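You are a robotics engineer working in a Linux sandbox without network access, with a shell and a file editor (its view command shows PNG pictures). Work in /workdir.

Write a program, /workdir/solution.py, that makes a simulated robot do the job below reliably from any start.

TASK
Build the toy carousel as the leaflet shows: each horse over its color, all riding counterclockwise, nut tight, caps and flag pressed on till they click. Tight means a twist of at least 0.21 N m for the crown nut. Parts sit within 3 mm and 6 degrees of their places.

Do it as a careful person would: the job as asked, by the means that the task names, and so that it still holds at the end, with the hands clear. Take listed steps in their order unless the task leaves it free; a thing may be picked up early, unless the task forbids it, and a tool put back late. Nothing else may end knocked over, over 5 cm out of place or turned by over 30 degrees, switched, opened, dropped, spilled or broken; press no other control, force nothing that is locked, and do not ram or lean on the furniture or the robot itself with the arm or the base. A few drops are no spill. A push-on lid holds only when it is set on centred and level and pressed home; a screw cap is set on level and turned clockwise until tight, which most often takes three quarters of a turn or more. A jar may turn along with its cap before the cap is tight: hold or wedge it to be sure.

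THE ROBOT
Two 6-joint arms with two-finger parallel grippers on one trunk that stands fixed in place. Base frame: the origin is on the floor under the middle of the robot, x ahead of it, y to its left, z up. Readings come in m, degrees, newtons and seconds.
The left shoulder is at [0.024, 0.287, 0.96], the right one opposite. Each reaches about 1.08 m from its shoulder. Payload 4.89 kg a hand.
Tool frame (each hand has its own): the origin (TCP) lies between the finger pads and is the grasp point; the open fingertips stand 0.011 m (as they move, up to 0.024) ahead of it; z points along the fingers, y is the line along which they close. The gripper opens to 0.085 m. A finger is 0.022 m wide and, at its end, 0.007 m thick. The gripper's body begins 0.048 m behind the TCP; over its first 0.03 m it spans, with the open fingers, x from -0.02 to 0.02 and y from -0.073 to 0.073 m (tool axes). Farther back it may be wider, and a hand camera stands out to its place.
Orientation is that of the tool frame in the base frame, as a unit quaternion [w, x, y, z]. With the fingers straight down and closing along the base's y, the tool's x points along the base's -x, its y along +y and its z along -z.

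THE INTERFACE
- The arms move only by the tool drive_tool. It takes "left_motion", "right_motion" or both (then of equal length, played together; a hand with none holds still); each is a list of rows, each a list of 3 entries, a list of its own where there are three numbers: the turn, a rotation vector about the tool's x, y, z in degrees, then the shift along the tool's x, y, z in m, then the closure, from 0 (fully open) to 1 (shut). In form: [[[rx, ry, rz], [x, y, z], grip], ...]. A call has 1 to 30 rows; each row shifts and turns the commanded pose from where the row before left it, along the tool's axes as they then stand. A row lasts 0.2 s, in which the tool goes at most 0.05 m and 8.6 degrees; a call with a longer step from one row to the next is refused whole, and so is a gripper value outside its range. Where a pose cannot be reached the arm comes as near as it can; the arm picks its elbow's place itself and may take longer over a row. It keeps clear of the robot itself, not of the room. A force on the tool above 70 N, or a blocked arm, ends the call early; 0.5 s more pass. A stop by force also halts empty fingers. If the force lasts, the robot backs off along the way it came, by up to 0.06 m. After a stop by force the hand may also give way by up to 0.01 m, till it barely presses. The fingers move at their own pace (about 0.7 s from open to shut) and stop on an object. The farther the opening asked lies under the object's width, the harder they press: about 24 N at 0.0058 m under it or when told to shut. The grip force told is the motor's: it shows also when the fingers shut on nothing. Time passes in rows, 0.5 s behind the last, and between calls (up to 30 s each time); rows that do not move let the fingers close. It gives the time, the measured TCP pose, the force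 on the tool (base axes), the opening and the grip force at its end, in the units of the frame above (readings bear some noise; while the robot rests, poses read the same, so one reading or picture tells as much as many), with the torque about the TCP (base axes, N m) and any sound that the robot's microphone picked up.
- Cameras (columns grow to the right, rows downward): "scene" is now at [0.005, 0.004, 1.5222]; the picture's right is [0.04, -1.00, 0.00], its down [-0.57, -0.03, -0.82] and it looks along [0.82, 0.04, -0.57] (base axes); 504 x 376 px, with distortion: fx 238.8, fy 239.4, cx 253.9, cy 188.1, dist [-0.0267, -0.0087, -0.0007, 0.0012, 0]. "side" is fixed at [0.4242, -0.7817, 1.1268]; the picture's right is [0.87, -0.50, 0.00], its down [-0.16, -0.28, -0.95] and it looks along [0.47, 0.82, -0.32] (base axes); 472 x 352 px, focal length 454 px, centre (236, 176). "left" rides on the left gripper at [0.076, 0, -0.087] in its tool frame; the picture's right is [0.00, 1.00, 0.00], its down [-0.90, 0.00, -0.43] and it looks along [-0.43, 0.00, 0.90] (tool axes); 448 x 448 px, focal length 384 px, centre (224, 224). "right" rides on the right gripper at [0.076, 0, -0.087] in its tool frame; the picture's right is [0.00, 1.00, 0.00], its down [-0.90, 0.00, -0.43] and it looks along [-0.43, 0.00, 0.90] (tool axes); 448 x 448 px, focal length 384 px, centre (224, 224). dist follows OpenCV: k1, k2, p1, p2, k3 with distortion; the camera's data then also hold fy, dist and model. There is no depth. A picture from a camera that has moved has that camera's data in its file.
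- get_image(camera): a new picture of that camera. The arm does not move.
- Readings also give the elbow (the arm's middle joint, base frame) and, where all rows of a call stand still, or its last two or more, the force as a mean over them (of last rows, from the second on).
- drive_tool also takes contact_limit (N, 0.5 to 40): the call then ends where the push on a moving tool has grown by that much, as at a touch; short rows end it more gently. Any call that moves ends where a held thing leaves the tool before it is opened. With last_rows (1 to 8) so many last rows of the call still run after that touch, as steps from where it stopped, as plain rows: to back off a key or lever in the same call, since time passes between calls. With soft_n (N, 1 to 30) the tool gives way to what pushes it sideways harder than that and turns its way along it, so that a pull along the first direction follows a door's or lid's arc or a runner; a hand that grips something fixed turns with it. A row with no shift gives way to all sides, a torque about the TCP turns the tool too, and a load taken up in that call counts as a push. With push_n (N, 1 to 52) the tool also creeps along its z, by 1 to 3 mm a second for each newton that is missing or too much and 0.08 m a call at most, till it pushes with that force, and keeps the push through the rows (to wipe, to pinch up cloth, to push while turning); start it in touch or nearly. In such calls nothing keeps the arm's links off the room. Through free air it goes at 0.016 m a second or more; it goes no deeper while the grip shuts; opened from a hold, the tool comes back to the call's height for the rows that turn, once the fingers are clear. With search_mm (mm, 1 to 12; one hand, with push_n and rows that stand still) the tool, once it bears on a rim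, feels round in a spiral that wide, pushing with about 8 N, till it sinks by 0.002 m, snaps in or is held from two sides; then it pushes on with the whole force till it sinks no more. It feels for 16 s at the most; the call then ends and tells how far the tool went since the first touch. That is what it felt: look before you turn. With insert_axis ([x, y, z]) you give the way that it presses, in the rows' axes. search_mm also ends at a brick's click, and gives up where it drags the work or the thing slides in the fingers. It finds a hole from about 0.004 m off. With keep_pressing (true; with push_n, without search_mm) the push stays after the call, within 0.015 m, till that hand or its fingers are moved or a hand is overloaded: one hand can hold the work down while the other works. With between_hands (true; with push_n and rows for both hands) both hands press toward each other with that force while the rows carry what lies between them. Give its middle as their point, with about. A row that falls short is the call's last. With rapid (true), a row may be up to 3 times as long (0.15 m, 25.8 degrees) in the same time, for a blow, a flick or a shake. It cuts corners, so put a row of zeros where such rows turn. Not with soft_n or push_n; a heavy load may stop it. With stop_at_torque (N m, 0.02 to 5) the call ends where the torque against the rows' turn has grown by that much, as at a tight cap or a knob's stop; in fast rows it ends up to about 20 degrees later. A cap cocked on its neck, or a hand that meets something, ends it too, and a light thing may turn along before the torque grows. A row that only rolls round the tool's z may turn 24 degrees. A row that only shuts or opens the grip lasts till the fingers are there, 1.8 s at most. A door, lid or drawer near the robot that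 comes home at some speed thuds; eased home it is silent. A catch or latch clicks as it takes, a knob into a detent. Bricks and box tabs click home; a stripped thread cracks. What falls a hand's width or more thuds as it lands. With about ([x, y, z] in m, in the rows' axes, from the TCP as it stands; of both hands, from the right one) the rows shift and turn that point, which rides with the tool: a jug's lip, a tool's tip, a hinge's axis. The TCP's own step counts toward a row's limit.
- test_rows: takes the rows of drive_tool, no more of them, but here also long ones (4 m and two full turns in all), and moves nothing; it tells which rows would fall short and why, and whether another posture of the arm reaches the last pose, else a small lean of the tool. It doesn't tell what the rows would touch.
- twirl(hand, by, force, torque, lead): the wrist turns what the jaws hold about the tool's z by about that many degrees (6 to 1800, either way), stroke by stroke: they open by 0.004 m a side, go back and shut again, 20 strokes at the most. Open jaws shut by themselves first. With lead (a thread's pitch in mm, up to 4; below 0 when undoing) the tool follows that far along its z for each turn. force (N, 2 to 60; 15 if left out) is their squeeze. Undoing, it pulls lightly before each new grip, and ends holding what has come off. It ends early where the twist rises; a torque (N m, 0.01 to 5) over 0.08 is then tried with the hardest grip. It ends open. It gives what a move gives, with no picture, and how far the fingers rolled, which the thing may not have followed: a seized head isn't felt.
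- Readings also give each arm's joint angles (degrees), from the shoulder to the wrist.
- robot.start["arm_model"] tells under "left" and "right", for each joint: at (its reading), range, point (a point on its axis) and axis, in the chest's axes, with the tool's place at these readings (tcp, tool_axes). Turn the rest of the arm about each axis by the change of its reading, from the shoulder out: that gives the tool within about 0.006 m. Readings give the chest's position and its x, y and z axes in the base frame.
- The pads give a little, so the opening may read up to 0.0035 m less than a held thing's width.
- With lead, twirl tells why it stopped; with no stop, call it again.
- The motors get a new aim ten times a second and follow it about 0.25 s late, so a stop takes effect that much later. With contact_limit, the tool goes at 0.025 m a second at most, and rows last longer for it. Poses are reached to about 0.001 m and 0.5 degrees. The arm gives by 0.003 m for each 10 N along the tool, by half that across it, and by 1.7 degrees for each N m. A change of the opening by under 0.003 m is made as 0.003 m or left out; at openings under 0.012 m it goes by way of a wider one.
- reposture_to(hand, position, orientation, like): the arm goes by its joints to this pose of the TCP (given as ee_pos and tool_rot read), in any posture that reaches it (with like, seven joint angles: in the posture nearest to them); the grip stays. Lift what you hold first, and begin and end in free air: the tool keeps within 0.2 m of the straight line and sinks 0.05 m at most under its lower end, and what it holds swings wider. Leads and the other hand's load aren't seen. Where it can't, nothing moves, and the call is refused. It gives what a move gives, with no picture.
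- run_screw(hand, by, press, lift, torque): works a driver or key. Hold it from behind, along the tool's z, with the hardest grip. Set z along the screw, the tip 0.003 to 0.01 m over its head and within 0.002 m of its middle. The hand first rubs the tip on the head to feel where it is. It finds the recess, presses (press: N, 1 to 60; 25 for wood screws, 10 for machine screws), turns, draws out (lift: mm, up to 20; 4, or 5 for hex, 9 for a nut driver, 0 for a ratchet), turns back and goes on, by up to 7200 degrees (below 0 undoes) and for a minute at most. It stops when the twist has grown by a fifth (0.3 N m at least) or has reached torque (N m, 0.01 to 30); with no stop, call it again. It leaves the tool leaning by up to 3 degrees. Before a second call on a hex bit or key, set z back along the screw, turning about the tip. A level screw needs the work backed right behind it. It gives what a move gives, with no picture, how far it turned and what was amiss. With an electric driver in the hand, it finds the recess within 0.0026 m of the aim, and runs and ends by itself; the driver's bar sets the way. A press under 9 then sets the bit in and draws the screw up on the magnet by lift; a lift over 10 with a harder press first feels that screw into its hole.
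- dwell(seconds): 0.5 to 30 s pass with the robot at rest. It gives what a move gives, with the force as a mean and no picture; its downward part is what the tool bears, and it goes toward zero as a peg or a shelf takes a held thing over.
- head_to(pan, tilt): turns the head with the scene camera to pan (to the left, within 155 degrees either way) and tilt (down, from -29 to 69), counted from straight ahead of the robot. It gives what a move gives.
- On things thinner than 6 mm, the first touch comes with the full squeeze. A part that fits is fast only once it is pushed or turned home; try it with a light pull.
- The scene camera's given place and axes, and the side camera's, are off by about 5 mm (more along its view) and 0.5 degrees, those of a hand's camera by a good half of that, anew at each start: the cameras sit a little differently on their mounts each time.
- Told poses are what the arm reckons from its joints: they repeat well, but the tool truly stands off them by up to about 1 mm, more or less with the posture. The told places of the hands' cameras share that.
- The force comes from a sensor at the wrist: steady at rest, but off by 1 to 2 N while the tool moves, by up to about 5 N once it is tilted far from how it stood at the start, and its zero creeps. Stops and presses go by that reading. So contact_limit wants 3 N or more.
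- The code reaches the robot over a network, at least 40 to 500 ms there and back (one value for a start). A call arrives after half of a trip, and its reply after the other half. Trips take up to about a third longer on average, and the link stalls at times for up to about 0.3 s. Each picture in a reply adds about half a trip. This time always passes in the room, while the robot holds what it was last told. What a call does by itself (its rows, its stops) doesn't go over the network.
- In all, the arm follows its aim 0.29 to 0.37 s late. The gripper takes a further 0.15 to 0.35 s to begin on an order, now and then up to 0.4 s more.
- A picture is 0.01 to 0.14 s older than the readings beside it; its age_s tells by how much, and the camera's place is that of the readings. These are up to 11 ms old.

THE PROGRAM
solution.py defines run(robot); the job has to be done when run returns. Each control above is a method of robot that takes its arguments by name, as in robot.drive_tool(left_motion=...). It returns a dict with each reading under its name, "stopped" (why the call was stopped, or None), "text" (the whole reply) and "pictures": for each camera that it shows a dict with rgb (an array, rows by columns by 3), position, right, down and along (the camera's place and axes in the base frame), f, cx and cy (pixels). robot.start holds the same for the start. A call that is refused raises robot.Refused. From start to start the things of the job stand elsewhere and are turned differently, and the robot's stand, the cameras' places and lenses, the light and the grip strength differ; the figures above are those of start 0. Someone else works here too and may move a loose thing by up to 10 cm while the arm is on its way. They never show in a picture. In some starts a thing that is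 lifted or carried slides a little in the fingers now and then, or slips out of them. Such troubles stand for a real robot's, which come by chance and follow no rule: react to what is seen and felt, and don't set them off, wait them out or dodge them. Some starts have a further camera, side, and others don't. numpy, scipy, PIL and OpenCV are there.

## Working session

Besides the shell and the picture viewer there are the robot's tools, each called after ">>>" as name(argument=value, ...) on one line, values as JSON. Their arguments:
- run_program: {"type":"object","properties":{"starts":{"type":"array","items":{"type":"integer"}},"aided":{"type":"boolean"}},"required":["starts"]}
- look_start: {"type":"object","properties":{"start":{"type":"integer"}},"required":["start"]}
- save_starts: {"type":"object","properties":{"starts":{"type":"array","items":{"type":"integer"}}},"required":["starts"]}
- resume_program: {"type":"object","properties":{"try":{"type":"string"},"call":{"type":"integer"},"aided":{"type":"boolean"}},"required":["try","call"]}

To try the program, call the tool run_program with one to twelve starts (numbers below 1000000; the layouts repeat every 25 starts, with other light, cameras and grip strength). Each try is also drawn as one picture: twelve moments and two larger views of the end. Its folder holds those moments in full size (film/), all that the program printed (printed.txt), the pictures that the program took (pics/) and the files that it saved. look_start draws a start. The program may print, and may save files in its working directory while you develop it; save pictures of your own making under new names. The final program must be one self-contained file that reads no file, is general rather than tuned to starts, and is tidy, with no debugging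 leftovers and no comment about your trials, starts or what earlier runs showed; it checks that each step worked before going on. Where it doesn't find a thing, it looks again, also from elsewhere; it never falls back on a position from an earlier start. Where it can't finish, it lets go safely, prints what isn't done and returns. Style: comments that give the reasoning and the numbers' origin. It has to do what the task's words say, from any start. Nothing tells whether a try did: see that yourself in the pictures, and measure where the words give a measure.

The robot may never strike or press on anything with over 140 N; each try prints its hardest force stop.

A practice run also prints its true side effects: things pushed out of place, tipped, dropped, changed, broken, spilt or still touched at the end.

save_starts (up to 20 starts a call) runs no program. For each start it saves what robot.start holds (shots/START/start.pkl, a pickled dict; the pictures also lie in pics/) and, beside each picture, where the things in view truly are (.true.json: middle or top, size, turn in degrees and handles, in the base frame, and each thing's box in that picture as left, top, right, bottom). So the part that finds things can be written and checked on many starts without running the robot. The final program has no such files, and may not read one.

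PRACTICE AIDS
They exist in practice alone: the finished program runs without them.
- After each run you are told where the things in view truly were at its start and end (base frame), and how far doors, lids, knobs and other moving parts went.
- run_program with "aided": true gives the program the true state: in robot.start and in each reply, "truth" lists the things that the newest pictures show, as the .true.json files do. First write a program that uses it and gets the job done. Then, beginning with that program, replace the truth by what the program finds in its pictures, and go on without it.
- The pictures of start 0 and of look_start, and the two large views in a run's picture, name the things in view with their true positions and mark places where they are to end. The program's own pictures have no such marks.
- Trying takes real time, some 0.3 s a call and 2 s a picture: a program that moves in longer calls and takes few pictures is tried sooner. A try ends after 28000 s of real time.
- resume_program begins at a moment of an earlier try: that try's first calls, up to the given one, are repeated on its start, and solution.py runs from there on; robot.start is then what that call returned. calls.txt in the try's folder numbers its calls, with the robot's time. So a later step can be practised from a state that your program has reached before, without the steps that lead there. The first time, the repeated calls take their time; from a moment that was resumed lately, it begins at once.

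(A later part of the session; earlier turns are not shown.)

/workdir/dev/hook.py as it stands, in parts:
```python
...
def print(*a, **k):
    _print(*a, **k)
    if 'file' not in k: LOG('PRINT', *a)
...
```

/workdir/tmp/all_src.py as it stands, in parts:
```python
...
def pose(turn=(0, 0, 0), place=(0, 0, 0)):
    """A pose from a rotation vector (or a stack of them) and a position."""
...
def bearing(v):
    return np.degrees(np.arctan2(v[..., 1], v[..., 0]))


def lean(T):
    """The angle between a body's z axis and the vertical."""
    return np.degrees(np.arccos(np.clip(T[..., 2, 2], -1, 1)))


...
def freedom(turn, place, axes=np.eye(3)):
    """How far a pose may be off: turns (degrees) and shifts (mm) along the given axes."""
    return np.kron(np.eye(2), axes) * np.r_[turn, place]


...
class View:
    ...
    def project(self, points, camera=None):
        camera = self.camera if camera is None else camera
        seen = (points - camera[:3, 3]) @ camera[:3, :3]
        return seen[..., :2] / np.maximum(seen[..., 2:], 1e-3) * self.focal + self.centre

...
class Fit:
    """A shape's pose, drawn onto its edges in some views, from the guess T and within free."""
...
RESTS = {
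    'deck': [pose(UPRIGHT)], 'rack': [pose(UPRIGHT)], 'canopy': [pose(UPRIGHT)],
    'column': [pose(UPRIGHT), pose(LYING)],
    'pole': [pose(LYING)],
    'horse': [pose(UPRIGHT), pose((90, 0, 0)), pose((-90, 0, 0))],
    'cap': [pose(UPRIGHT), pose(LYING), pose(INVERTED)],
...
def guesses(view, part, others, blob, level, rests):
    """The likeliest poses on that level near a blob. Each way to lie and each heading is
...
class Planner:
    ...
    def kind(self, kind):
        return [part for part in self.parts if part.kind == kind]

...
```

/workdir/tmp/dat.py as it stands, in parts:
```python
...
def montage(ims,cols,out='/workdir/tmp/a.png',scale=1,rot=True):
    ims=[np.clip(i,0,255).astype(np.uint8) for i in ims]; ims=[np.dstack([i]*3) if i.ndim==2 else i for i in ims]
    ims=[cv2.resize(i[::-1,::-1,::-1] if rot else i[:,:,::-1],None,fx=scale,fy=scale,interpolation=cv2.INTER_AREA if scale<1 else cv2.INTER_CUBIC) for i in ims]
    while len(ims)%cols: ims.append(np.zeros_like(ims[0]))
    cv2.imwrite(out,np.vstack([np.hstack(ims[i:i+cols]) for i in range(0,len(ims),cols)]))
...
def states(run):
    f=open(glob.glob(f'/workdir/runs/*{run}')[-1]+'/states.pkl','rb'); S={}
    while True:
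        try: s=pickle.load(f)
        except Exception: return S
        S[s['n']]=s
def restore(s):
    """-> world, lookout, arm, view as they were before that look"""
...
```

```bash
cd /workdir; cat src/d_sight.py; cat dev/hook.py; cat f.sh dev.sh build.sh
```

```text
# ---------------------------------------------------------------------------------------
# Seeing: the hand cameras' pictures are compared with the parts' shapes.
# ---------------------------------------------------------------------------------------

# Colours are taken as logarithms of their ratio to the table's, which cancels a camera's
# cast. Each has: red less green, blue less green, the spread of that away from grey and
# across, and the least and most brightness. Shine and blur make a colour paler.
PALETTE = {
    'table': (0.00, 0.00, 0.030, 0.030, -1.0, 0.35),
    'white': (0.09, 0.05, 0.040, 0.045, -0.8, 0.60),
    'wood': (0.30, -0.27, 0.080, 0.045, -0.9, 0.30),
    'yellow': (0.30, -0.90, 0.270, 0.120, -1.6, 0.50),
    'red': (0.98, 0.04, 0.270, 0.110, -1.6, 0.35),
    'pink': (0.54, 0.32, 0.140, 0.070, -1.3, 0.50),
    'blue': (-0.35, 0.61, 0.220, 0.090, -1.6, 0.35),
    'green': (-0.62, -0.36, 0.230, 0.080, -1.6, 0.20),
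    'dark': (0.22, -0.08, 0.220, 0.180, -4.0, -0.65),
}
GREY = np.array([0.08, 0.07])
SHOWS_AS = {'': ('table',), 'gold': ('yellow',), 'cream': ('white',), 'brown': ('dark',),
            'finger': ('dark',), 'stripes': ('red', 'white'), **{c: (c,) for c in PALETTE}}


def shows_as(colours):
    """For each of the kit's colours, a row that marks its entries of the palette."""
    names, index = np.unique(colours, return_inverse=True)
    rows = [[c in SHOWS_AS[name] for c in PALETTE] for name in names]
    return np.array(rows, np.float32).reshape(-1, len(PALETTE))[index]


def nudged(T, step, pivot):
    """T turned by step[:3] (degrees) about the pivot, and shifted by step[3:] (mm)."""
    return pose(step[:3], pivot + step[3:] * MM) @ moved(T, -pivot)


def freedom(turn, place, axes=np.eye(3)):
    """How far a pose may be off: turns (degrees) and shifts (mm) along the given axes."""
    return np.kron(np.eye(2), axes) * np.r_[turn, place]


def solve(misses, x, scale, weight):
    """Gauss-Newton steps that make misses(x) (pixels) small. Those far over scale count
    little, and x is in units of its own uncertainty, so zero is its best prior guess."""
    for _ in range(4):
        miss = misses(x)
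        slope = np.array([misses(x + step) - miss for step in np.eye(len(x)) * 1e-3]) / 1e-3
        trust = weight / (1 + (miss / scale) ** 2) / scale ** 2
        x = x - np.linalg.solve(slope * trust @ slope.T + np.eye(len(x)), slope * trust @ miss + x)
    return x


class Eye:
    """A hand's camera: where it is told to sit on the tool, how far it truly is off that,
    and in which colour and at which height it shows the table."""

    def __init__(self):
        self.error, self.table_colour, self.table_height = shift(), None, None
        self.mount, self.count = np.zeros((4, 4)), 0

    def note(self, tool, camera):
        """The tool's readings are noisier than the camera's, so the mount is a mean."""
        self.count += 1
        self.mount += (inv(tool) @ camera - self.mount) / self.count
        self.mount[:3, :3] = Rotation.from_matrix(self.mount[:3, :3]).as_matrix()

    def learn_table(self, rgb):
        """In a picture from over the table, its hue is the commonest among the bright ones."""
        rgb = cv2.GaussianBlur(rgb, (0, 0), 1.5).reshape(-1, 3)
        rgb = rgb[rgb.max(1) > 70]
        hue = np.log((rgb[:, ::2] + 6) / (rgb[:, 1:2] + 6))
        counts, steps, _ = np.histogram2d(*hue.T, bins=100, range=[(-0.5, 0.5)] * 2)
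        peak = np.unravel_index(cv2.GaussianBlur(counts, (0, 0), 1).argmax(), counts.shape)
        self.table_colour = rgb[norm(hue - steps[list(peak)] - 0.005) < 0.03].mean(0)


class View:
    """A picture from a hand's camera."""

    def __init__(self, picture, eye, opening):
        self.eye, self.rgb = eye, np.asarray(picture['rgb'], np.float32)
        self.focal = picture['f']
        self.centre = np.array([picture['cx'], picture['cy']]) - 0.5   # to pixel middles
        self.size = np.array(self.rgb.shape[1::-1])
        axes = np.transpose([picture['right'], picture['down'], picture['along']])
        self.told = pose(Rotation.from_matrix(axes).as_rotvec(degrees=True), picture['position'])
        self.fingers = finger_shape(opening)

    @property
    def camera(self):
        return self.told @ self.eye.error

    @property
    def tool(self):
        return self.told @ inv(self.eye.mount)

    @cached_property
    def odds(self):
        """For each pixel, how likely it is to show each colour of the palette."""
        q = np.log((cv2.GaussianBlur(self.rgb, (0, 0), 0.7) + 6) / (self.eye.table_colour + 6))
        hue, light = q[..., ::2] - q[..., 1:2], q.max(-1)
        odds = []
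        for u, v, along, across, least, most in PALETTE.values():
            way, off = unit((u, v) - GREY), hue - (u, v)
            miss = ((off @ way / along) ** 2 + (off @ (-way[1], way[0]) / across) ** 2
                    + ((light - np.clip(light, least, most)) / 0.08) ** 2)
            odds.append((1 + miss / 8) ** -5 / (along * across) ** 0.5)
        odds = np.stack(odds, -1)
        return (odds / (odds.sum(-1, keepdims=True) + 1e-3)).astype(np.float32)

    def project(self, points, camera=None):
        camera = self.camera if camera is None else camera
        seen = (points - camera[:3, 3]) @ camera[:3, :3]
        return seen[..., :2] / np.maximum(seen[..., 2:], 1e-3) * self.focal + self.centre

    def rays(self, pixels):
        flat = (pixels - self.centre) / self.focal
        return unit(np.concatenate([flat, np.ones_like(flat[..., :1])], -1)) @ self.camera[:3, :3].T

    def on_level(self, pixels, height):
        """Where the pixels' rays come down to that height."""
        rays, start = self.rays(pixels), self.camera[:3, 3]
        return start + rays * (height - start[2]) / np.minimum(rays[..., 2:], -1e-3)

    def inside(self, pixels, margin=0):
        return ((pixels >= margin) & (pixels <= self.size - 1 - margin)).all(-1)

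    def sample(self, image, pixels):
        """The image's values at pixels (n x m x 2)."""
        return np.stack([cv2.remap(np.ascontiguousarray(image[..., k]), pixels.astype(np.float32),
                                   None, cv2.INTER_LINEAR, borderMode=cv2.BORDER_REPLICATE)
                         for k in range(image.shape[-1])], -1)

    def trace(self, pixels, bodies):
        found = trace(self.camera[:3, 3], self.rays(pixels.reshape(-1, 2)), bodies)
        return [values.reshape(pixels.shape[:-1]) for values in found]

    def shows(self, part):
        """Whether some of the part may be in the picture."""
        depth = (part.middle() - self.camera[:3, 3]) @ self.camera[:3, 2]
        return depth > 0.02 and self.inside(self.project(part.middle()),
                                            -part.shape.radius * self.focal / depth)


class Outline:
    """The edges of a shape at the pose T that should show in a view, and where each truly
    lies within reach (pixels) of there."""

    def __init__(self, view, shape, T, others, reach):
        self.view = view
        eye = put(inv(T), view.camera[None, :3, 3])[0]
        spacing = max(3.5 * norm(eye - shape.middle) / view.focal, shape.radius / 35)
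        points, ways = map(np.vstack, zip(*[s.edges(eye, spacing) for s in shape.solids]))
        pixels = view.project(put(T, points))
        normals = unit(view.project(put(T, points + ways * 1e-4)) - pixels)[:, ::-1] * (1, -1)
        # An edge counts if it parts two colours, each 2.5 pixels wide, with nothing before it.
        probes = pixels[:, None] + np.array([-2.5, -0.4, 0.4, 2.5])[:, None] * normals[:, None]
        own, depth = view.trace(probes, [(shape, T)])
        behind, beyond = view.trace(probes, [*others, (view.fingers, view.tool)])
        colour, distance = np.where(depth < beyond, own, behind), norm(points - eye)
        real = ((own[:, 1] != own[:, 2]) & (colour[:, 0] == colour[:, 1])
                & (colour[:, 2] == colour[:, 3]) & (depth[:, 1:3].min(1) > distance - 6 * MM))
        sides = shows_as(colour[:, 1]), shows_as(colour[:, 2])
        real &= (sides[0] * sides[1]).sum(1) == 0
        keep = real & (beyond.min(1) > distance - 3 * MM) & view.inside(pixels, 4)
        self.share = keep.sum() / max(real.sum(), 1)
        self.points, self.normals, self.expected = points[keep], normals[keep], pixels[keep]
        self.found, self.ground = self.expected, 0.0
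        self.contrast = self.clear = np.zeros(keep.sum())
        if keep.any():
            self.measure([side[keep] for side in sides], depth[keep, 1:3] < np.inf, reach)

    def measure(self, sides, own, reach):
        """Along each normal, the place where the one colour gives way to the other; then,
        close by, the steepest change, which blur doesn't shift."""
        steps = np.arange(-2 * int(reach + 4), 2 * int(reach + 4) + 1) / 2
        line = self.expected[:, None] + steps[:, None] * self.normals[:, None]
        odds, rgb = self.view.sample(self.view.odds, line), self.view.sample(self.view.rgb, line)
        # The part's own colour is sure; what lies behind it may be unknown.
        weights = (own + 0.4) / (own + 0.4).sum(1, keepdims=True)
        lead = np.einsum('nsc,nc->ns', odds, sides[0] * weights[:, :1] - sides[1] * weights[:, 1:])
        # A hole shows by being darker than its rim, also in the hand's deep shadow.
        lead += 0.6 * np.log(rgb.max(-1) + 6) * (sides[1] - sides[0])[:, -1:]
        drop = -gaussian_filter1d(lead, 3.0, axis=1, order=1, mode='nearest') * 3.0 * 2.507
        rows = np.arange(len(drop))
        at = np.argmax(drop * (abs(steps) <= reach) * (1 - 0.3 * abs(steps) / reach), axis=1)
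        at = np.clip(at, 5, len(steps) - 6)
        change = unit(rgb[rows, at + 5] - rgb[rows, at - 5])
        slope = gaussian_filter1d(np.einsum('nsc,nc->ns', rgb, change), 1.6, axis=1, order=1)
        peak = np.argmax(slope * (abs(steps - steps[at][:, None]) <= 2), axis=1)
        peak = np.clip(peak, 1, len(steps) - 2)
        a, b, c = (slope[rows, peak + k] for k in (-1, 0, 1))
        offset = steps[peak] + np.clip((a - c) / np.minimum(a - 2 * b + c, -1e-6), -1, 1) / 4
        self.found = self.expected + offset[:, None] * self.normals
        self.contrast = np.minimum(drop[rows, at], 1)
        self.clear = np.clip(self.contrast / 0.25 - 0.6, 0, 1)
        # How much of the table that should lie round the part is there.
        bare = np.r_[odds[sides[0][:, 0] > 0, 0, 0], odds[sides[1][:, 0] > 0, -1, 0]]
        self.ground = (bare.sum() + 2) / (len(bare) + 2)

    def misses(self, T, camera=None):
        pixels = self.view.project(put(T, self.points), camera)
        return ((pixels - self.found) * self.normals).sum(1)

    def weights(self):
        """Neighbouring edge points err alike: together they count as 25 at the most."""
        return self.clear * min(1, 25 / max(self.clear.sum(), 1))

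    def support(self, T):
        """The share of the edges that lie where the pose T puts them, and a finer measure,
        of places and colours, to choose between poses by."""
        miss, count = self.misses(T), max(len(self.points), 12)
        return (np.clip(2.5 - abs(miss), 0, 1) @ self.clear / count,
                1 / (1 + miss ** 2) @ self.contrast / count)


class Fit:
    """A shape's pose, drawn onto its edges in some views, from the guess T and within free."""

    def __init__(self, views, shape, T, others, free, reach=10, pivot=None):
        def misses(x):
            return np.concatenate([o.misses(nudged(T, free @ x, pivot)) for o in outlines])

        pivot = put(T, shape.heart[None])[0] if pivot is None else pivot
        x, self.pose = np.zeros(free.shape[1]), T
        for wide in [r for r in (24, 16, 10, 6, 4, 2.5, 2.5) if r <= reach]:
            outlines = [Outline(view, shape, self.pose, others, wide) for view in views]
            x = solve(misses, x, max(wide / 4, 0.5), np.hstack([o.weights() for o in outlines]))
            self.pose = nudged(T, free @ x, pivot)
        counts = [len(o.points) + 1e-6 for o in outlines]
        self.support, self.agreement, self.ground = np.average(
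            [(*o.support(self.pose), o.ground) for o in outlines], axis=0, weights=counts)
        self.share, self.count = max(o.share for o in outlines), sum(counts)
        self.strain = norm(x)       # how far it went from the guess, in units of free


# The ways in which each kind of part lies still, as turns from upright; the usual one first.
UPRIGHT, LYING, INVERTED = (0, 0, 0), (0, 90, 0), (0, 180, 0)
RESTS = {
    'deck': [pose(UPRIGHT)], 'rack': [pose(UPRIGHT)], 'canopy': [pose(UPRIGHT)],
    'column': [pose(UPRIGHT), pose(LYING)],
    'pole': [pose(LYING)],
    'horse': [pose(UPRIGHT), pose((90, 0, 0)), pose((-90, 0, 0))],
    'cap': [pose(UPRIGHT), pose(LYING), pose(INVERTED)],
    'nut': [pose(UPRIGHT), pose(LYING), pose(INVERTED)],
    'flag': [*(pose(LYING) @ spin(a) for a in (80, -80, 130, -130, 180)), pose(UPRIGHT)],
}


def set_down(shape, T, place):
    """The shape, turned as T is, with its middle over place and its lowest point on it."""
    T = moved(T, -T[:3, 3])
    lowest = put(T, shape.corners)[:, 2].min()
    return moved(T, place - np.r_[put(T, shape.middle[None])[0, :2], lowest])


def has_heading(part, T):
    """Whether turning the part about the vertical makes a difference."""
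    return part.kind == 'deck' or not part.shape.is_round or abs(T[2, 2]) < 0.9


def slack(part, T, place=4.0, height=0.0):
    """What is uncertain in the pose T of a part that lies still."""
    free = freedom((0, 0, 8 * has_heading(part, T)), (place, place, height))
    if part.kind == 'flag' and lean(T) > 20:
        free[:3, 0] = 20 * T[:3, 2]                     # it rolls
    if part.kind == 'pole' and lean(T) > 20:
        free[:3, 1] = 2.5 * np.cross(T[:3, 2], UP)      # it seesaws on its collar
    return free


def stray_blobs(view, part, others, level):
    """The middles of patches in the part's colour that nothing known accounts for and that
    are big enough, largest first."""
    own = shows_as([part.colour])[0]
    mask = (view.odds @ own)[::2, ::2] > 0.55
    pixels = np.argwhere(mask)[:, ::-1] * 2.0
    for off in ((0, 0), (3, 3), (3, -3), (-3, 3), (-3, -3)):
        colour, _ = view.trace(pixels + off, [*others, (view.fingers, view.tool)])
        pixels = pixels[(colour != 'finger') & (shows_as(colour) @ own == 0)]
    mask = np.zeros(mask.shape, np.uint8)
    mask[tuple((pixels.T[::-1] / 2).astype(int))] = 1
    mask = cv2.morphologyEx(mask, cv2.MORPH_OPEN, np.ones((2, 2), np.uint8))
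    _, _, stats, middles = cv2.connectedComponentsWithStats(mask)
    middles, area = middles[1:] * 2, stats[1:, 4] * 4
    size = part.shape.radius * view.focal / norm(view.on_level(middles, level) - view.camera[:3, 3])
    fits = (area > 0.04 * size ** 2) & (area < 6 * size ** 2) & (size > 7)
    return middles[fits][np.argsort(-area[fits])]


def guesses(view, part, others, blob, level, rests):
    """The likeliest poses on that level near a blob. Each way to lie and each heading is
    drawn once and slid over the picture, to where its colours explain the most."""
    shape = part.shape
    distance = norm(view.on_level(blob, level + shape.heart[2]) - view.camera[:3, 3])
    radius = 1.2 * shape.radius * view.focal / distance
    step = max(radius / 22, 1)
    reach = round(radius / step) * step
    wide = grid(blob - 1.6 * reach, blob + 1.6 * reach, step)
    inner = grid(blob - reach, blob + reach, step)
    colour, depth = view.trace(wide, [*others, (view.fingers, view.tool)])
    odds = view.sample(view.odds, wide)
    known = (odds * shows_as(colour.ravel()).reshape(odds.shape)).sum(-1)
    seen = view.inside(wide) & (depth > distance - shape.radius / 2)
    gains = {c: np.float32(seen * (odds @ shows_as([c])[0] - known)) for c in set(shape.colours)}
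    for rest in rests:
        found = []
        for heading in range(0, 360, 15) if has_heading(part, rest) else [0]:
            T = set_down(shape, spin(heading) @ rest, np.zeros(3))
            heart = put(T, shape.heart[None])[0]
            height = level + heart[2]
            T = moved(T, view.on_level(blob, height) - heart)
            drawn, _ = view.trace(inner, [(shape, T)])
            score = sum(cv2.matchTemplate(gain, np.float32(drawn == c), cv2.TM_CCORR)
                        for c, gain in gains.items())
            by = wide[np.unravel_index(score.argmax(), score.shape)] - inner[0, 0]
            T = moved(T, view.on_level(blob + by, height) - view.on_level(blob, height))
            found.append((score.max() / max((drawn != '').sum(), 1), score.max(), T))
        found.sort(key=lambda f: -f[1])
        yield from (T for filled, _, T in found[:2 + 4 // len(rests)] if filled > 0.25)


def search(views, part, others, level, rests, height=0.0):
    """The part's fit, wherever in the first view it lies on that level (give or take height,
    in mm); None if it doesn't show. The deck is big enough to be told by a part of it."""
    support, shown = (0.45, 0.3) if part.kind == 'deck' else (0.55, 0.62)
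    for blob in stray_blobs(views[0], part, others, level)[:6]:
        fits = [Fit(views, part.shape, T, others, slack(part, T, 4 + height, height),
                    16 if height else 6)
                for T in guesses(views[0], part, others, blob, level, rests)]
        fits = [f for f in fits
                if f.support > support and f.support * f.share > shown and f.ground > 0.45]
        if fits:
            return max(fits, key=lambda f: f.agreement)
    return None


def calibrate(eye, views, T):
    """Finds the camera's error on its mount, and the deck's pose (guess: T), that agree with
    views from several sides. Gives that pose and the support in the worst view. The mount
    is said to be off by about 3 mm and 0.3 degrees."""
    def error(x):
        return pose(x[:3] * 0.3, x[3:6] * 3 * MM)

    def deck(x):
        return nudged(T, np.r_[0, 0, x[6] * 5, x[7:] * 10], T[:3, 3])

    def misses(x):
        return np.concatenate([o.misses(deck(x), o.view.told @ error(x)) for o in outlines])

    x = np.r_[turn_of(eye.error) / 0.3, eye.error[:3, 3] / (3 * MM), np.zeros(4)]
    for reach in (16, 10, 6, 4, 2.5, 2.5):
        outlines = [Outline(view, DECK, deck(x), [], reach) for view in views]
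        x = solve(misses, x, max(reach / 4, 0.5), np.concatenate([o.weights() for o in outlines]))
        eye.error = error(x)
    return deck(x), min(o.support(deck(x))[0] for o in outlines)


# ---- DEV HOOK (not part of the final program) ----
import pickle, time as _time, copy as _copy
_print = print
np.set_printoptions(precision=1, suppress=True, linewidth=200)
_log = open('dev.txt', 'w'); _states = open('states.pkl', 'wb'); _G = dict(n=0, t=0, truth=None)
def LOG(*a): _print('%6.1f' % _G['t'], *a, file=_log, flush=True)
def _wrap(cls, name, before=None, after=None):
    f = getattr(cls, name)
    def g(self, *a, **k):
        if before: before(self, *a, **k)
        t = _time.process_time(); r = f(self, *a, **k)
        if after: after(self, r, _time.process_time() - t, *a, **k)
        return r
    setattr(cls, name, g)
def _nm(p): return p.name + ('@' + p.disc if p.disc and p.kind != 'horse' else '')
def _true(p):
    c = [a for a in _G['truth'] or [] if p.kind in a['name'] and (p.kind not in ('horse', 'pole') or a['name'] == {'horse': 'carousel horse', 'pole': 'horse pole'}[p.kind])]
    if not c or p.pose is None: return ''
    a = min(c, key=lambda a: norm(np.array(a['centre']) - p.middle()))
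    return ' E%s t%s' % ((p.middle() - a['centre']) / MM, a['tilt']) + (' y%.0f' % wrap(bearing(p.pose[:2, 0]) - a['yaw']) if p.kind in ('horse', 'deck') else '')
class _Robot:
    def __init__(s, r): s.r = r; s.start = r.start; s.Refused = r.Refused; s.calls = 0
    def __getattr__(s, name):
        def call(**k):
            r = getattr(s.r, name)(**k); s.calls += 1
            _G['t'] = r.get('time_s', _G['t'])
            if name == 'get_image': _G['truth'] = r.get('truth'); _G['pic'] = r['pictures'][k['camera']]
            extra = [l for l in r['text'].split('\n') if not l.startswith(('left_', 'right_', 'time_s', 'chest', 'head pan')) and 'joints allow' not in l and 'as much as was asked' not in l and l.strip()]
            if name != 'get_image' and extra: LOG('   |', s.calls, name, ' / '.join(extra)[:400])
            return r
        return call
def _snap(self, view, dt, arm):
    _G['n'] += 1; w = self.world; p = dict(_G['pic']); p['png'] = cv2.imencode('.png', p.pop('rgb')[:, :, ::-1])[1]
    pickle.dump(dict(n=_G['n'], t=_G['t'], arm=arm.name, pic=p, truth=_G['truth'], eye=dict(arm.eye.__dict__), width=float(arm.read('gripper_width')), table=w.table,
                     load=arm.load and w.parts.index(arm.load), grasp=arm.grasp, parts=[dict(pose=q.pose, lost=q.lost, fallen=q.fallen, on=q.on and w.parts.index(q.on), disc=q.disc, fast=q.fast) for q in w.parts]), _states); _states.flush()
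_wrap(Lookout, 'snap', after=_snap)
def _look0(self, arm, *c): _G['before'] = {p: p.pose for p in self.world.parts}; _G['grasp'] = arm.grasp
def _look(self, view, dt, arm, *c):
    out = []
    for p, f in view.fits.items():
        d = (p.middle() - put(_G['before'][p], p.shape.middle[None])[0]) / MM if p is not arm.load else (arm.grasp[:3, 3] - _G['grasp'][:3, 3]) / MM
        out.append('%s%s s%.2f h%.2f n%d d%s l%.1f%s%s' % ('*' if p is arm.load else '', _nm(p), f.support, f.share, f.count, d, lean(p.pose), _true(p), ' LOST' if p.lost else ''))
    LOG('  look#%d' % _G['n'], arm.name[0], 'c%d' % self.robot.calls, '%.1fs' % dt, ' ; '.join(out))
_wrap(Lookout, 'look', _look0, _look)
_wrap(Lookout, 'found', after=lambda s, r, dt, p, T: LOG('  found#%d' % _G['n'], _nm(p), T[:3, 3] / MM, 'lean %.0f' % lean(T), _true(p)))
_wrap(Lookout, 'adjust', after=lambda s, r, dt, arm: LOG('adjust', arm.name, turn_of(arm.eye.error), arm.eye.error[:3, 3] / MM, s.world.deck.pose[:3, 3] / MM, _true(s.world.deck)))
_wrap(Lookout, 'find', lambda s, p: LOG('FIND', _nm(p)))
_wrap(Lookout, 'rod_top', after=lambda s, r, dt, v: LOG('    rod', (r - put(s.world.deck.pose, ROD_END.height * UP[None])[0]) / MM) if v and s.world.canopy.on and _G.get('rod') != _G['n'] and not _G.update(rod=_G['n']) else 0)
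_wrap(Job, 'choose', after=lambda s, r, dt, k, l: LOG('PLAN', r[0].part.name, r[1], r[0].arm.name, 'cost %.1f' % r[0].cost, 'relay' * r[0].is_relay, 'tilt %.0f/%.0f' % (180 - lean(r[0].part.pose @ inv(r[0].grasp)), 180 - lean(r[0].to @ inv(r[0].grasp))), '%.1fs' % dt))
_wrap(Job, 'put_down', lambda s, a, to: LOG('  PUT DOWN', a.load.name, to[:3, 3] / MM)); _wrap(Job, 'true_up', after=lambda s, r, dt, k: LOG('TRUE UP', r)); _wrap(Job, 'set_right', after=lambda s, r, dt, p: r and LOG('SET RIGHT', _nm(p))); _wrap(Job, 'pick', after=lambda s, r, dt, m: LOG('  picked w%.1f' % (m.arm.width / MM)))
for _n in ('press', 'tighten'): _wrap(Job, _n, lambda s, p, n=_n: LOG(n.upper(), _nm(p)))
def _lower0(s, arm, seat, entry, tool): _G['low'] = (seat, entry, arm)
_wrap(Job, 'lower', _lower0, lambda s, r, *a: _G.update(low=None))
def _play(arm, r, dt, poses=(), rest=2, touch=None):
    if _G.get('low') and touch:
        seat, entry, _ = _G['low']; T = arm.measured() @ arm.grasp
        LOG('    down%d' % touch, 'touch' if r else 'free', 'h %.1f' % ((T[2, 3] - seat[2, 3]) / MM), 'xy-entry', (T[:2, 3] - entry[:2, 3]) / MM, 'xy-seat', (T[:2, 3] - seat[:2, 3]) / MM, 'F', arm.read('wrist_force'))
    elif _G.get('low') and len(poses) == 16 and not touch:
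        seat, entry, _ = _G['low']; T = arm.measured() @ arm.grasp; LOG('    wiggle h %.1f' % ((T[2, 3] - seat[2, 3]) / MM), 'F', arm.read('wrist_force'))
    elif rest == 3 or (touch and r): LOG('    push' if rest == 3 else '    touch', 'z %.1f' % (arm.measured()[2, 3] / MM), 'F', arm.read('wrist_force'))
_wrap(Arm, 'play', after=_play)
_wrap(Arm, 'feel_for_hole', after=lambda a, r, dt: LOG('    search h %.1f' % (a.height(_G['low'][0]) / MM)))
def print(*a, **k):
    _print(*a, **k)
    if 'file' not in k: LOG('PRINT', *a)
_run = run
def run(robot):
    _G['robot'] = r = _Robot(robot); _run(r); LOG('END cpu %.0f' % _time.process_time())
    for c in ('scene', 'side'):
        try: t = robot.get_image(camera=c).get('truth'); pickle.dump(t, open(f'end_{c}.pkl', 'wb'))
        except Exception: pass
#!/bin/sh
# usage: f.sh run [sed-range] [width]
grep -v "  found" /workdir/runs/$1/dev.txt | sed -n "${2:-1,\$p}" | sed 's/ t[0-9][0-9]*//g; s/  */ /g; s/deck s[^;]*; //; s/; deck s[^;]*$//' | cut -c1-${3:-200}
#!/bin/sh
cd /workdir; ./build.sh src/[a-y]_*.py dev/hook.py "$@"
#!/bin/sh
# usage: build.sh files... -> solution.py
cd /workdir; cat "$@" > solution.py; python -m pyflakes solution.py 2>/dev/null; python -c "import ast;ast.parse(open('solution.py').read())"; wc -l solution.py
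```

```bash
cd /workdir; ./f.sh 016_start31 '3,60p' 220; cat tmp/mock.py; cat tmp/dat.py
```

```text
 85.6 PLAN column None left cost 1.3 tilt 23/22 0.3s
 91.1 look#23 l c49 0.4s column s0.98 h1.00 n281 d[-0.1 -1.1 0. ] l0.0 E[ 0.8 -0.2 1.4]
 97.9 picked w36.0
 100.2 | 53 drive_tool heard: thud / stopped in row 8 (left hand): the held thing left the tool; the commanded pose is now the measured one
 100.2 PRINT Trouble: the column slipped out of the fingers
 104.2 FIND column
 113.7 look#24 r c58 0.3s canopy s0.77 h0.93 n26 d[ 0.1 3. -0.5] l0.0 E[2.3 1.5 0. ]
 134.4 PRINT Trouble: no way was found to bring a column to its place
 134.4 PRINT Trouble: no way was found to bring a column to its place
 134.4 PRINT Trouble: no way was found to bring a column to its place
 134.4 PRINT Trouble: no way was found to bring a column to its place
 134.4 PRINT Trouble: no way was found to bring a column to its place
 134.4 PRINT Trouble: no way was found to bring a column to its place
 134.4 PRINT Trouble: no way was found to bring a column to its place
 134.4 PRINT Giving up: no way was found to bring a column to its place
 168.4 PRINT Not done: column (1 of 1).
 168.4 PRINT Not done: pole (5 of 5).
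 168.4 PRINT Not done: horse (5 of 5).
 168.4 PRINT Not done: cap (5 of 5).
 168.4 PRINT Not done: canopy (1 of 1).
 168.4 PRINT Not done: nut (1 of 1).
 168.4 PRINT Not done: flag (1 of 1).
 168.4 END cpu 134
"""planning-only mock: python mock.py mode first last   (mode: plain | moved | drop:<kind>)"""
import sys,io,contextlib
from dat import *
class Refused(Exception): pass
class Fake:
    Refused=Refused
    def __init__(s,n):
        s.start=lay.robot(n).start; s.r={k:v for k,v in s.start.items() if k!='pictures'}; s.r.update(text='',stopped=None); s.T={h:Arm(s,h).aim for h in('left','right')}; s.block=0; s.t=0
    def drive_tool(s,**k):
        for h in s.T:
            for t,p,g in k.get(h+'_motion',[]):
                assert norm(np.array(t))<8.6 and norm(np.array(p))<0.05,(t,p)
                s.T[h]=s.T[h]@pose(t,p); s.t+=0.2; s.r[h+'_gripper_width']=max(s.block,0.085*(1-g))
            s.r[h+'_ee_pos']=s.T[h][:3,3]; s.r[h+'_tool_rot']=np.roll(Rotation.from_matrix(s.T[h][:3,:3]).as_quat(),1)
        s.t+=0.9; return dict(s.r)
    def dwell(s,seconds): return s.r
    def twirl(s,**k): return dict(s.r,stopped='torque asked for')
def free(w,p,T,gap=0.012):
    P=w.posts(p); q=p.posts(T)
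    return (norm(q[:,None,:2]-P[:,:2])-q[:,None,3]-P[:,3]).min()>gap and 0.57<T[0,3]<1.05 and abs(T[1,3])<0.5
def trial(n,mode,seed=0,verbose=False):
    rng=np.random.default_rng(n*100+seed); r=Fake(n); j=Job(r); w=j.world; lo=j.lookout; log=[]
    src=lay.layout(globals(),n); w.bare[(w.cells[...,0]>0.56)&(w.cells[...,0]<1.05)&(abs(w.cells[...,1])<0.55)]=True
    hs=[p for p in src if p.kind=='horse']; rng.shuffle(hs)
    for p in w.parts:
        c=[q for q in (hs if p.kind=='horse' else src) if q.kind==p.kind]
        if c: p.pose=c[0].pose; p.lost=False; (hs if p.kind=='horse' else src).remove(c[0])
    for p,hole in zip(w.kind('pole'),RACK_HOLES): p.pose,p.on,p.lost=w.rack.pose@hole,w.rack,False
    def scatter(p,rests,around=None,reach=0.12):
        for _ in range(2000):
            xy=rng.uniform((0.58,-0.4),(1.0,0.4)) if around is None else around+rng.uniform(-reach,reach,2)
            T=set_down(p.shape,spin(rng.uniform(0,360))@rests[rng.integers(len(rests))],np.r_[xy,w.table])
            if free(w,p,T,0.025 if around is None else 0.004): p.pose=T; p.lost=False; return
    for p in w.parts:
        if p.pose is None: scatter(p,RESTS[p.kind][:5 if p.kind=='flag' else 1])
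    if mode=='moved':
        for _ in range(500):
            a=rng.uniform(0,6.3); T=moved(w.deck.pose,np.r_[np.cos(a),np.sin(a),0]*rng.uniform(0.06,0.1))
            if free(w,w.deck,T,0.005) and T[0,3]<0.9: w.deck.pose=T; break
    lo.survey=lambda:None; lo.inspect=lambda p:None
    def look(arm,*c):
        if arm.load: w.relocate(arm.load,arm.aim@arm.grasp)
        return types.SimpleNamespace(tool=arm.aim,fits={})
    lo.look=look; lo.rod_top=lambda v:put(w.deck.pose,ROD_END.height*UP[None])[0]
    def find(p):
        if p.kind=='pole': p.pose=set_down(p.shape,pose(LYING),np.r_[p.pose[:2,3],w.table])
        p.lost=p.fallen=False
    lo.find=find
    def lower(arm,seat,entry,tool): arm.play(arm.line(seat@inv(arm.grasp))); return True
    j.lower=lower
    def push(arm,p,most,travel):
        if most>30 or mode=='press' and 0: r.r['text']='heard snap'; arm.note(r.r); r.r['text']=''; p.fast=True
    j.push=push
    on=Arm.nudge
    for a in w.arms: a.nudge=(lambda a:lambda by,step=ROW_SHIFT,touch=None:on(a,by,step) or bool(touch))(a)
    orf=j.reach_for
    def reach_for(m):
        r.block=0; orf(m); r.block=m.width
        log.append('%s%s:%s%.0f'%(m.part.kind[:3],'~'*m.is_relay,m.arm.name[0],m.cost))
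    j.reach_for=reach_for
    ot=j.tighten
    def tighten(nut): ot(nut); nut.fast=True; nut.pose=w.set_on(nut)
    j.tighten=tighten
    oi=j.insert; state=dict(k=rng.integers(len(w.kind(mode[5:]))) if mode.startswith('drop') else -1)
    def insert(arm,to):
        p=arm.load
        if mode=='drop:'+p.kind:
            state['k']-=1
            if state['k']==-1:
                arm.load=None; s=rng.uniform(); scatter(p,RESTS[p.kind],(1-s)*arm.origin[0][:2,3]+s*to[:2,3]); p.disc=None
                arm.play(arm.through(w.climb(arm,arm.aim,0.12)[1:],arm.aim))
                log.append('DROP(%.2f,%.2f,l%.0f,h%.0f)'%(*p.pose[:2,3],lean(p.pose),bearing(p.pose[:2,2 if 45<lean(p.pose)<135 else 0]))); raise Trouble('dropped')
        oi(arm,to)
    j.insert=insert
    d0=w.deck.pose[:2,3].copy(); out=io.StringIO(); t=time.process_time(); ok=True
    with contextlib.redirect_stdout(out):
        try: j.build()
        except Trouble as e: ok=False
        j.finish()
    tr=[l for l in dict.fromkeys(out.getvalue().split('\n')) if l.startswith('Trouble') and 'dropped' not in l]
    odd=[l for l in log if '~' in l or 'DROP' in l or 'dec' in l or int(l.split(':')[1][1:])>9]
    if verbose or not ok or tr or mode!='plain' and 0: print(n,seed,'OK ' if ok else 'FAIL','deck',d0,'->',w.deck.pose[:2,3]-d0,'t%.0f cpu%.0f'%(r.t,time.process_time()-t),' '.join(odd),tr,flush=True)
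    return ok,j
if __name__=='__main__':
    mode=sys.argv[1]; res=[trial(n%25,mode,n//25,len(sys.argv)>4)[0] for n in range(int(sys.argv[2]),int(sys.argv[3]))]; print(mode,sum(res),'of',len(res))
import pickle,sys,types,glob,time
sys.path.insert(0,'/workdir/tmp'); import lay
import numpy as np,cv2
SRC=sorted(glob.glob('/workdir/src/[a-y]_*.py'))
open('/workdir/tmp/all_src.py','w').write(''.join(open(f).read() for f in SRC))
exec(compile(open('/workdir/tmp/all_src.py').read(),'/workdir/tmp/all_src.py','exec'))
np.set_printoptions(precision=2,suppress=True,linewidth=170)
def load(s,run='009'):
    L=pickle.load(open(f'/workdir/runs/{run}_start{s}/log.pkl','rb'))
    eyes={h:Eye() for h in('left','right')}
    for e in L:
        p=e['pic']; p['rgb']=cv2.imdecode(p['png'],1)[:,:,::-1]; e['view']=v=View(p,eyes[e['arm']],e['width']); v.eye.note(e['tool'],v.told)
    for h in eyes:
        eyes[h].learn_table([e for e in L if e['arm']==h][1]['view'].rgb)
    return L,eyes
def montage(ims,cols,out='/workdir/tmp/a.png',scale=1,rot=True):
    ims=[np.clip(i,0,255).astype(np.uint8) for i in ims]; ims=[np.dstack([i]*3) if i.ndim==2 else i for i in ims]
    ims=[cv2.resize(i[::-1,::-1,::-1] if rot else i[:,:,::-1],None,fx=scale,fy=scale,interpolation=cv2.INTER_AREA if scale<1 else cv2.INTER_CUBIC) for i in ims]
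    while len(ims)%cols: ims.append(np.zeros_like(ims[0]))
    cv2.imwrite(out,np.vstack([np.hstack(ims[i:i+cols]) for i in range(0,len(ims),cols)]))
RGB=dict(table=(150,190,150),white=(255,255,255),wood=(190,140,80),yellow=(255,230,0),red=(220,0,0),pink=(255,120,200),blue=(0,60,255),green=(0,130,0),dark=(40,40,40))
def labelled(v):
    return v.odds@np.array([RGB[c] for c in PALETTE],float)+(1-v.odds.sum(-1))[...,None]*(0,255,255)
def drawn(v,shape,T,others=(),size=400,pad=14):
    o=Outline(v,shape,T,list(others),2.5); c=v.project(put(T,shape.corners)); lo,hi=np.maximum(c.min(0),0)-pad,np.minimum(c.max(0),447)+pad; m=(lo+hi)/2; k=size/(hi-lo).max()
    A=np.array([[k,0,size/2-k*m[0]],[0,k,size/2-k*m[1]]]); im=cv2.warpAffine(v.rgb,A,(size,size),flags=cv2.INTER_CUBIC).clip(0,255).astype(np.uint8)
    for p,f,w in zip(o.expected,o.found,o.clear):
        p=(p*k+A[:,2]); f=f*k+A[:,2]; good=w>0.5 and norm(p-f)<1.5*k
        cv2.circle(im,tuple((p*16).astype(int)),20,(0,255,255) if good else (255,0,255),-1,cv2.LINE_AA,4)
    return im
def states(run):
    f=open(glob.glob(f'/workdir/runs/*{run}')[-1]+'/states.pkl','rb'); S={}
    while True:
        try: s=pickle.load(f)
        except Exception: return S
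        S[s['n']]=s
def restore(s):
    """-> world, lookout, arm, view as they were before that look"""
    r=lay.robot(0); w=Planner(r); lo=Lookout(r,w); arm=w.arms[s['arm']=='right']; arm.eye.__dict__.update(s['eye']); w.table=s['table']
    for p,d in zip(w.parts,s['parts']):
        p.__dict__.update(d); p.on=None if d['on'] is None else w.parts[d['on']]
    if s['load'] is not None: arm.load=w.parts[s['load']]; arm.grasp=s['grasp']
    p=dict(s['pic']); p['rgb']=cv2.imdecode(p['png'],1)[:,:,::-1]; v=View(p,arm.eye,s['width']); arm.aim=v.tool; lo.snap=lambda arm:v
    return w,lo,arm,v
```

View /workdir/runs/016_start31/film.png

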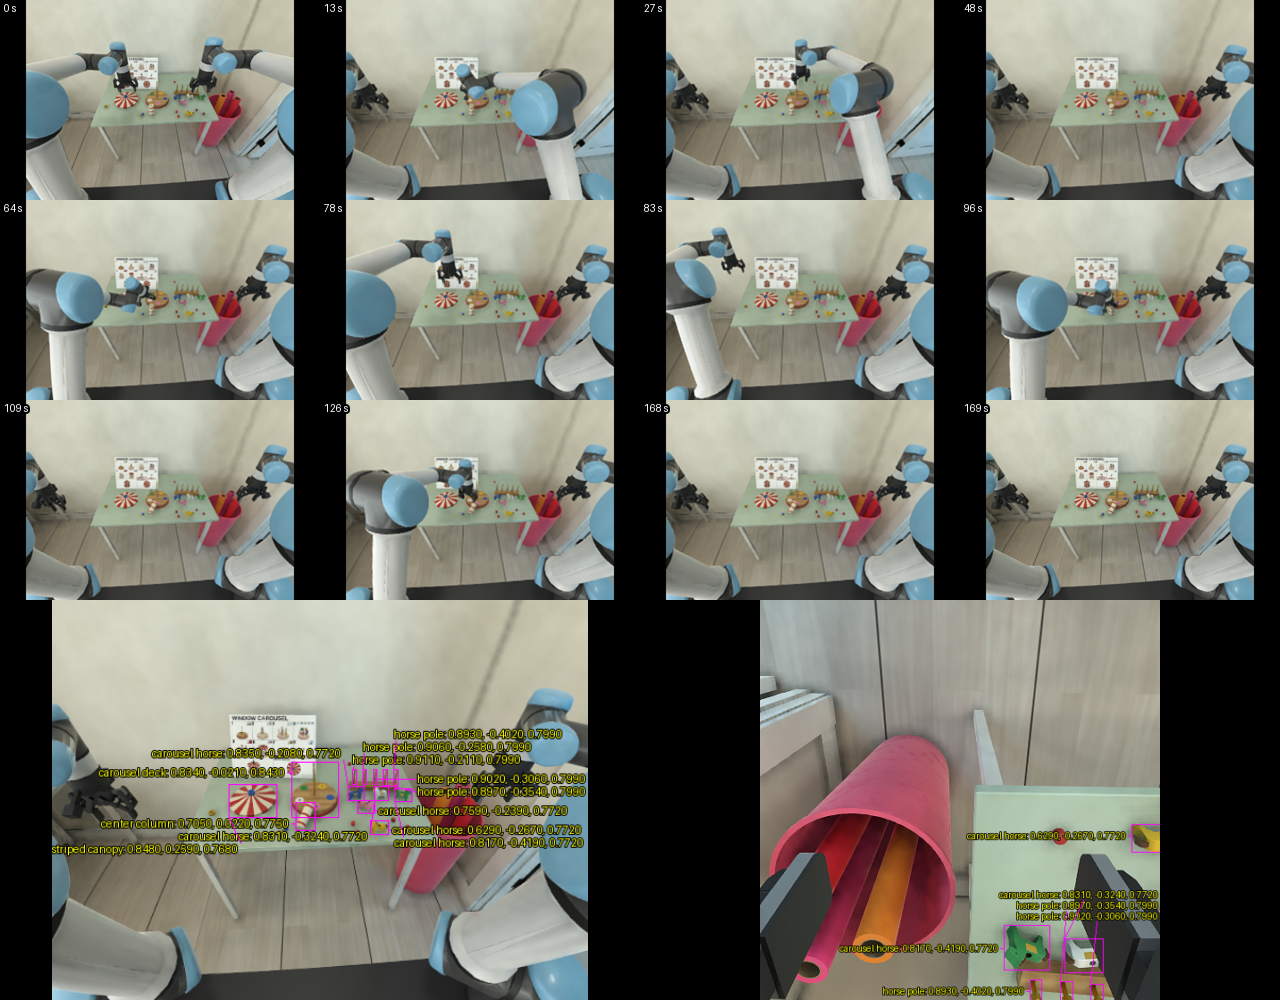

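```bash
cd /workdir/tmp; cat > v1.py <<'E'
from dat import *
S=states('016_start31'); print(list(S))
ims=[]
for n in (23,24,25,26,27):
    if n in S:
        w,lo,arm,v=restore(S[n]); ims.append(v.rgb)
        print(n,[(t['name'],t['centre'],t['tilt'],t['yaw']) for t in S[n]['truth'] if 'column' in t['name']])
montage(ims,3)
E
OMP_NUM_THREADS=1 python v1.py; grep found /workdir/runs/016_start31/dev.txt | tail -3; cat m0.txt
```

```text
[1, 2, 3, 4, 5, 6, 7, 8, 9, 10, 11, 12, 13, 14, 15, 16, 17, 18, 19, 20, 21, 22, 23, 24, 25, 26, 27]
23 [('center column', [0.665, 0.029, 0.792], 0, -111.0)]
24 [('center column', [0.705, 0.022, 0.775], 70, -122.0)]
25 [('center column', [0.705, 0.022, 0.775], 70, -122.0)]
26 [('center column', [0.705, 0.022, 0.775], 70, -122.0)]
27 [('center column', [0.705, 0.022, 0.775], 70, -122.0)]
 134.4 PRINT Trouble: no way was found to bring a column to its place
 134.4 PRINT Trouble: no way was found to bring a column to its place
 134.4 PRINT Giving up: no way was found to bring a column to its place
5 0 FAIL deck [ 0.82 -0.01] -> [0. 0.] t535 cpu118 DROP(0.84,-0.16,l90,h2) pol~:r18 pol:l10 ['Trouble: no way was found to bring a flag to its place']
drop:pole 11 of 12
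4 0 FAIL deck [ 0.84 -0.03] -> [0. 0.] t273 cpu119 hor~:r6 DROP(0.98,-0.09,l90,h-114) ['Trouble: no way was found to bring a horse to its place']
5 0 FAIL deck [ 0.82 -0.01] -> [0. 0.] t538 cpu118 DROP(0.87,-0.23,l90,h-88) hor~:r17 ['Trouble: no way was found to bring a flag to its place']
8 0 FAIL deck [0.81 0.08] -> [0. 0.] t257 cpu100 DROP(0.94,0.00,l90,h-73) ['Trouble: no way was found to bring a horse to its place']
drop:horse 9 of 12
5 0 FAIL deck [ 0.82 -0.01] -> [0. 0.] t500 cpu110 DROP(0.70,-0.12,l0,h2) ['Trouble: no way was found to bring a flag to its place']
drop:cap 11 of 12
```

View /workdir/tmp/a.png

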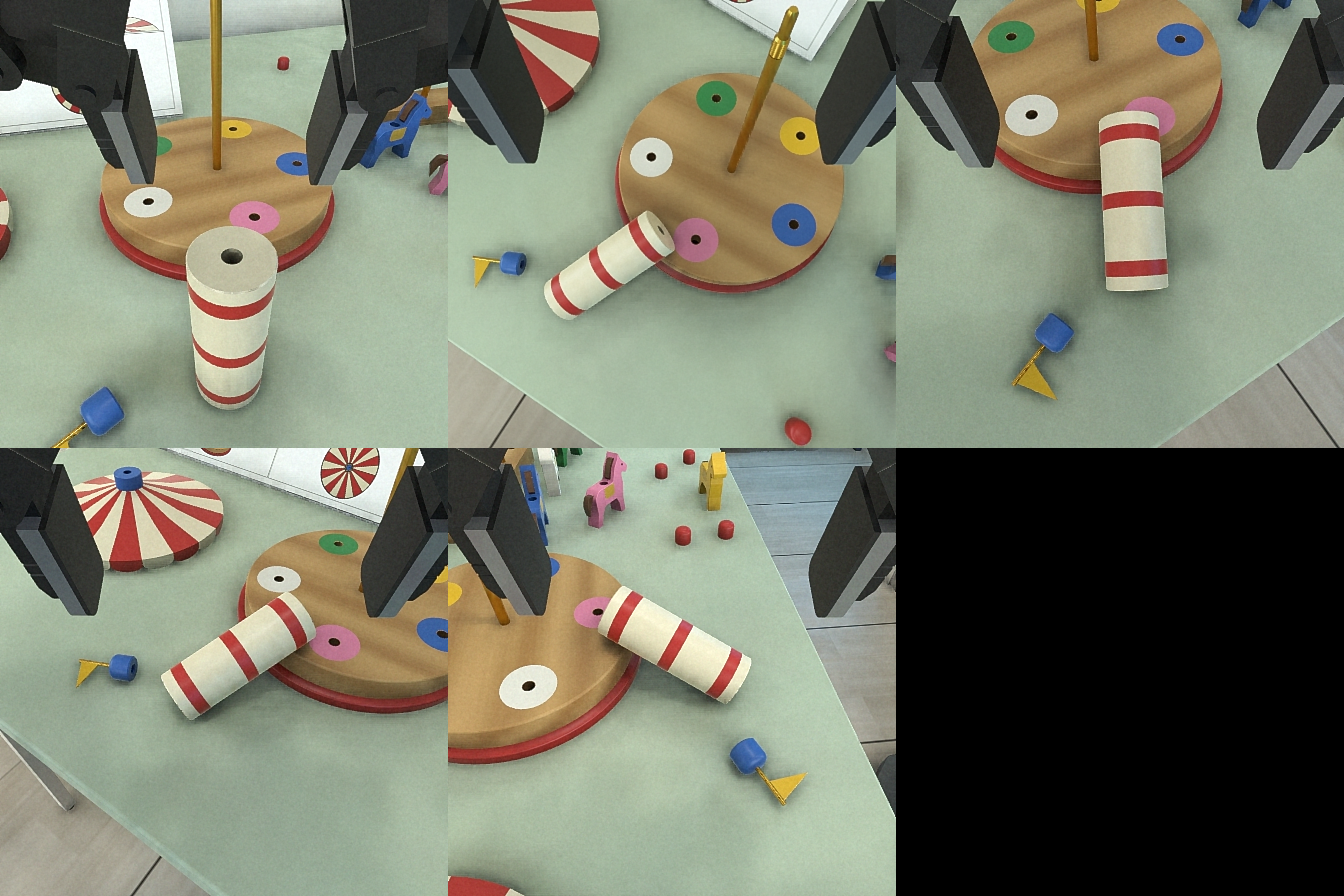

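```bash
cd /workdir/tmp; grep "  found" /workdir/runs/016_start31/dev.txt | tail -2; cat > v2.py <<'E'
from dat import *
S=states('016_start31')
w,lo,arm,v=restore(S[27])
col=w.kind('column')[0]
views=[restore(S[n])[3] for n in (25,26,27)]
w.bare[(w.cells[...,0]>0.58)&(w.cells[...,0]<1.0)&(abs(w.cells[...,1])<0.5)]=True
others=lo.others(col)
heart=np.array([.705,.022,.775])
fits=[Fit(views,col.shape,T,others,freedom((8,8,8),(4,4,4)),16) for one in views[:2] for T in guesses(one,col,others,one.project(heart),w.table,RESTS['column'])]
for f in fits: print(f.support,f.agreement,f.pose[:3,3],lean(f.pose),bearing(f.pose[:2,2]))
E
OMP_NUM_THREADS=1 python v2.py
```

```text
  85.6   found#22 nut [775.4 425.5 740.9] lean 0 
 134.4   found#27 column [749.2  -1.6 794.2] lean 111  E[ 0.7 -0.7  0.8] t70
0.10198883123387029 0.04918748135422573 [0.69 0.03 0.74] 7.121104646908155 -6.326677285182751
0.962660730088006 0.6200590478960437 [0.66 0.04 0.76] 69.84353410894694 -27.795382457488884
0.96532986279164 0.628641066973157 [ 0.75 -0.    0.79] 110.5463073561658 152.20552458796251
0.961094608320585 0.6176750563708729 [0.66 0.04 0.76] 69.82263372714955 -27.786199978305355
0.9634507562071609 0.6283949554817775 [ 0.75 -0.    0.79] 110.50987269881394 152.19551059996925
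0.9607921662116851 0.6165848736711114 [0.66 0.04 0.76] 69.8353574757407 -27.786627188330733
0.9636149785501984 0.6274248902460047 [ 0.75 -0.    0.79] 110.51779532134584 152.19946828114155
0.9610760021130863 0.6185974327339362 [0.66 0.04 0.76] 69.81472363560798 -27.802048490192355
0.9625371738738018 0.625784759091304 [ 0.75 -0.    0.79] 110.54550698507 152.19181314620496
```

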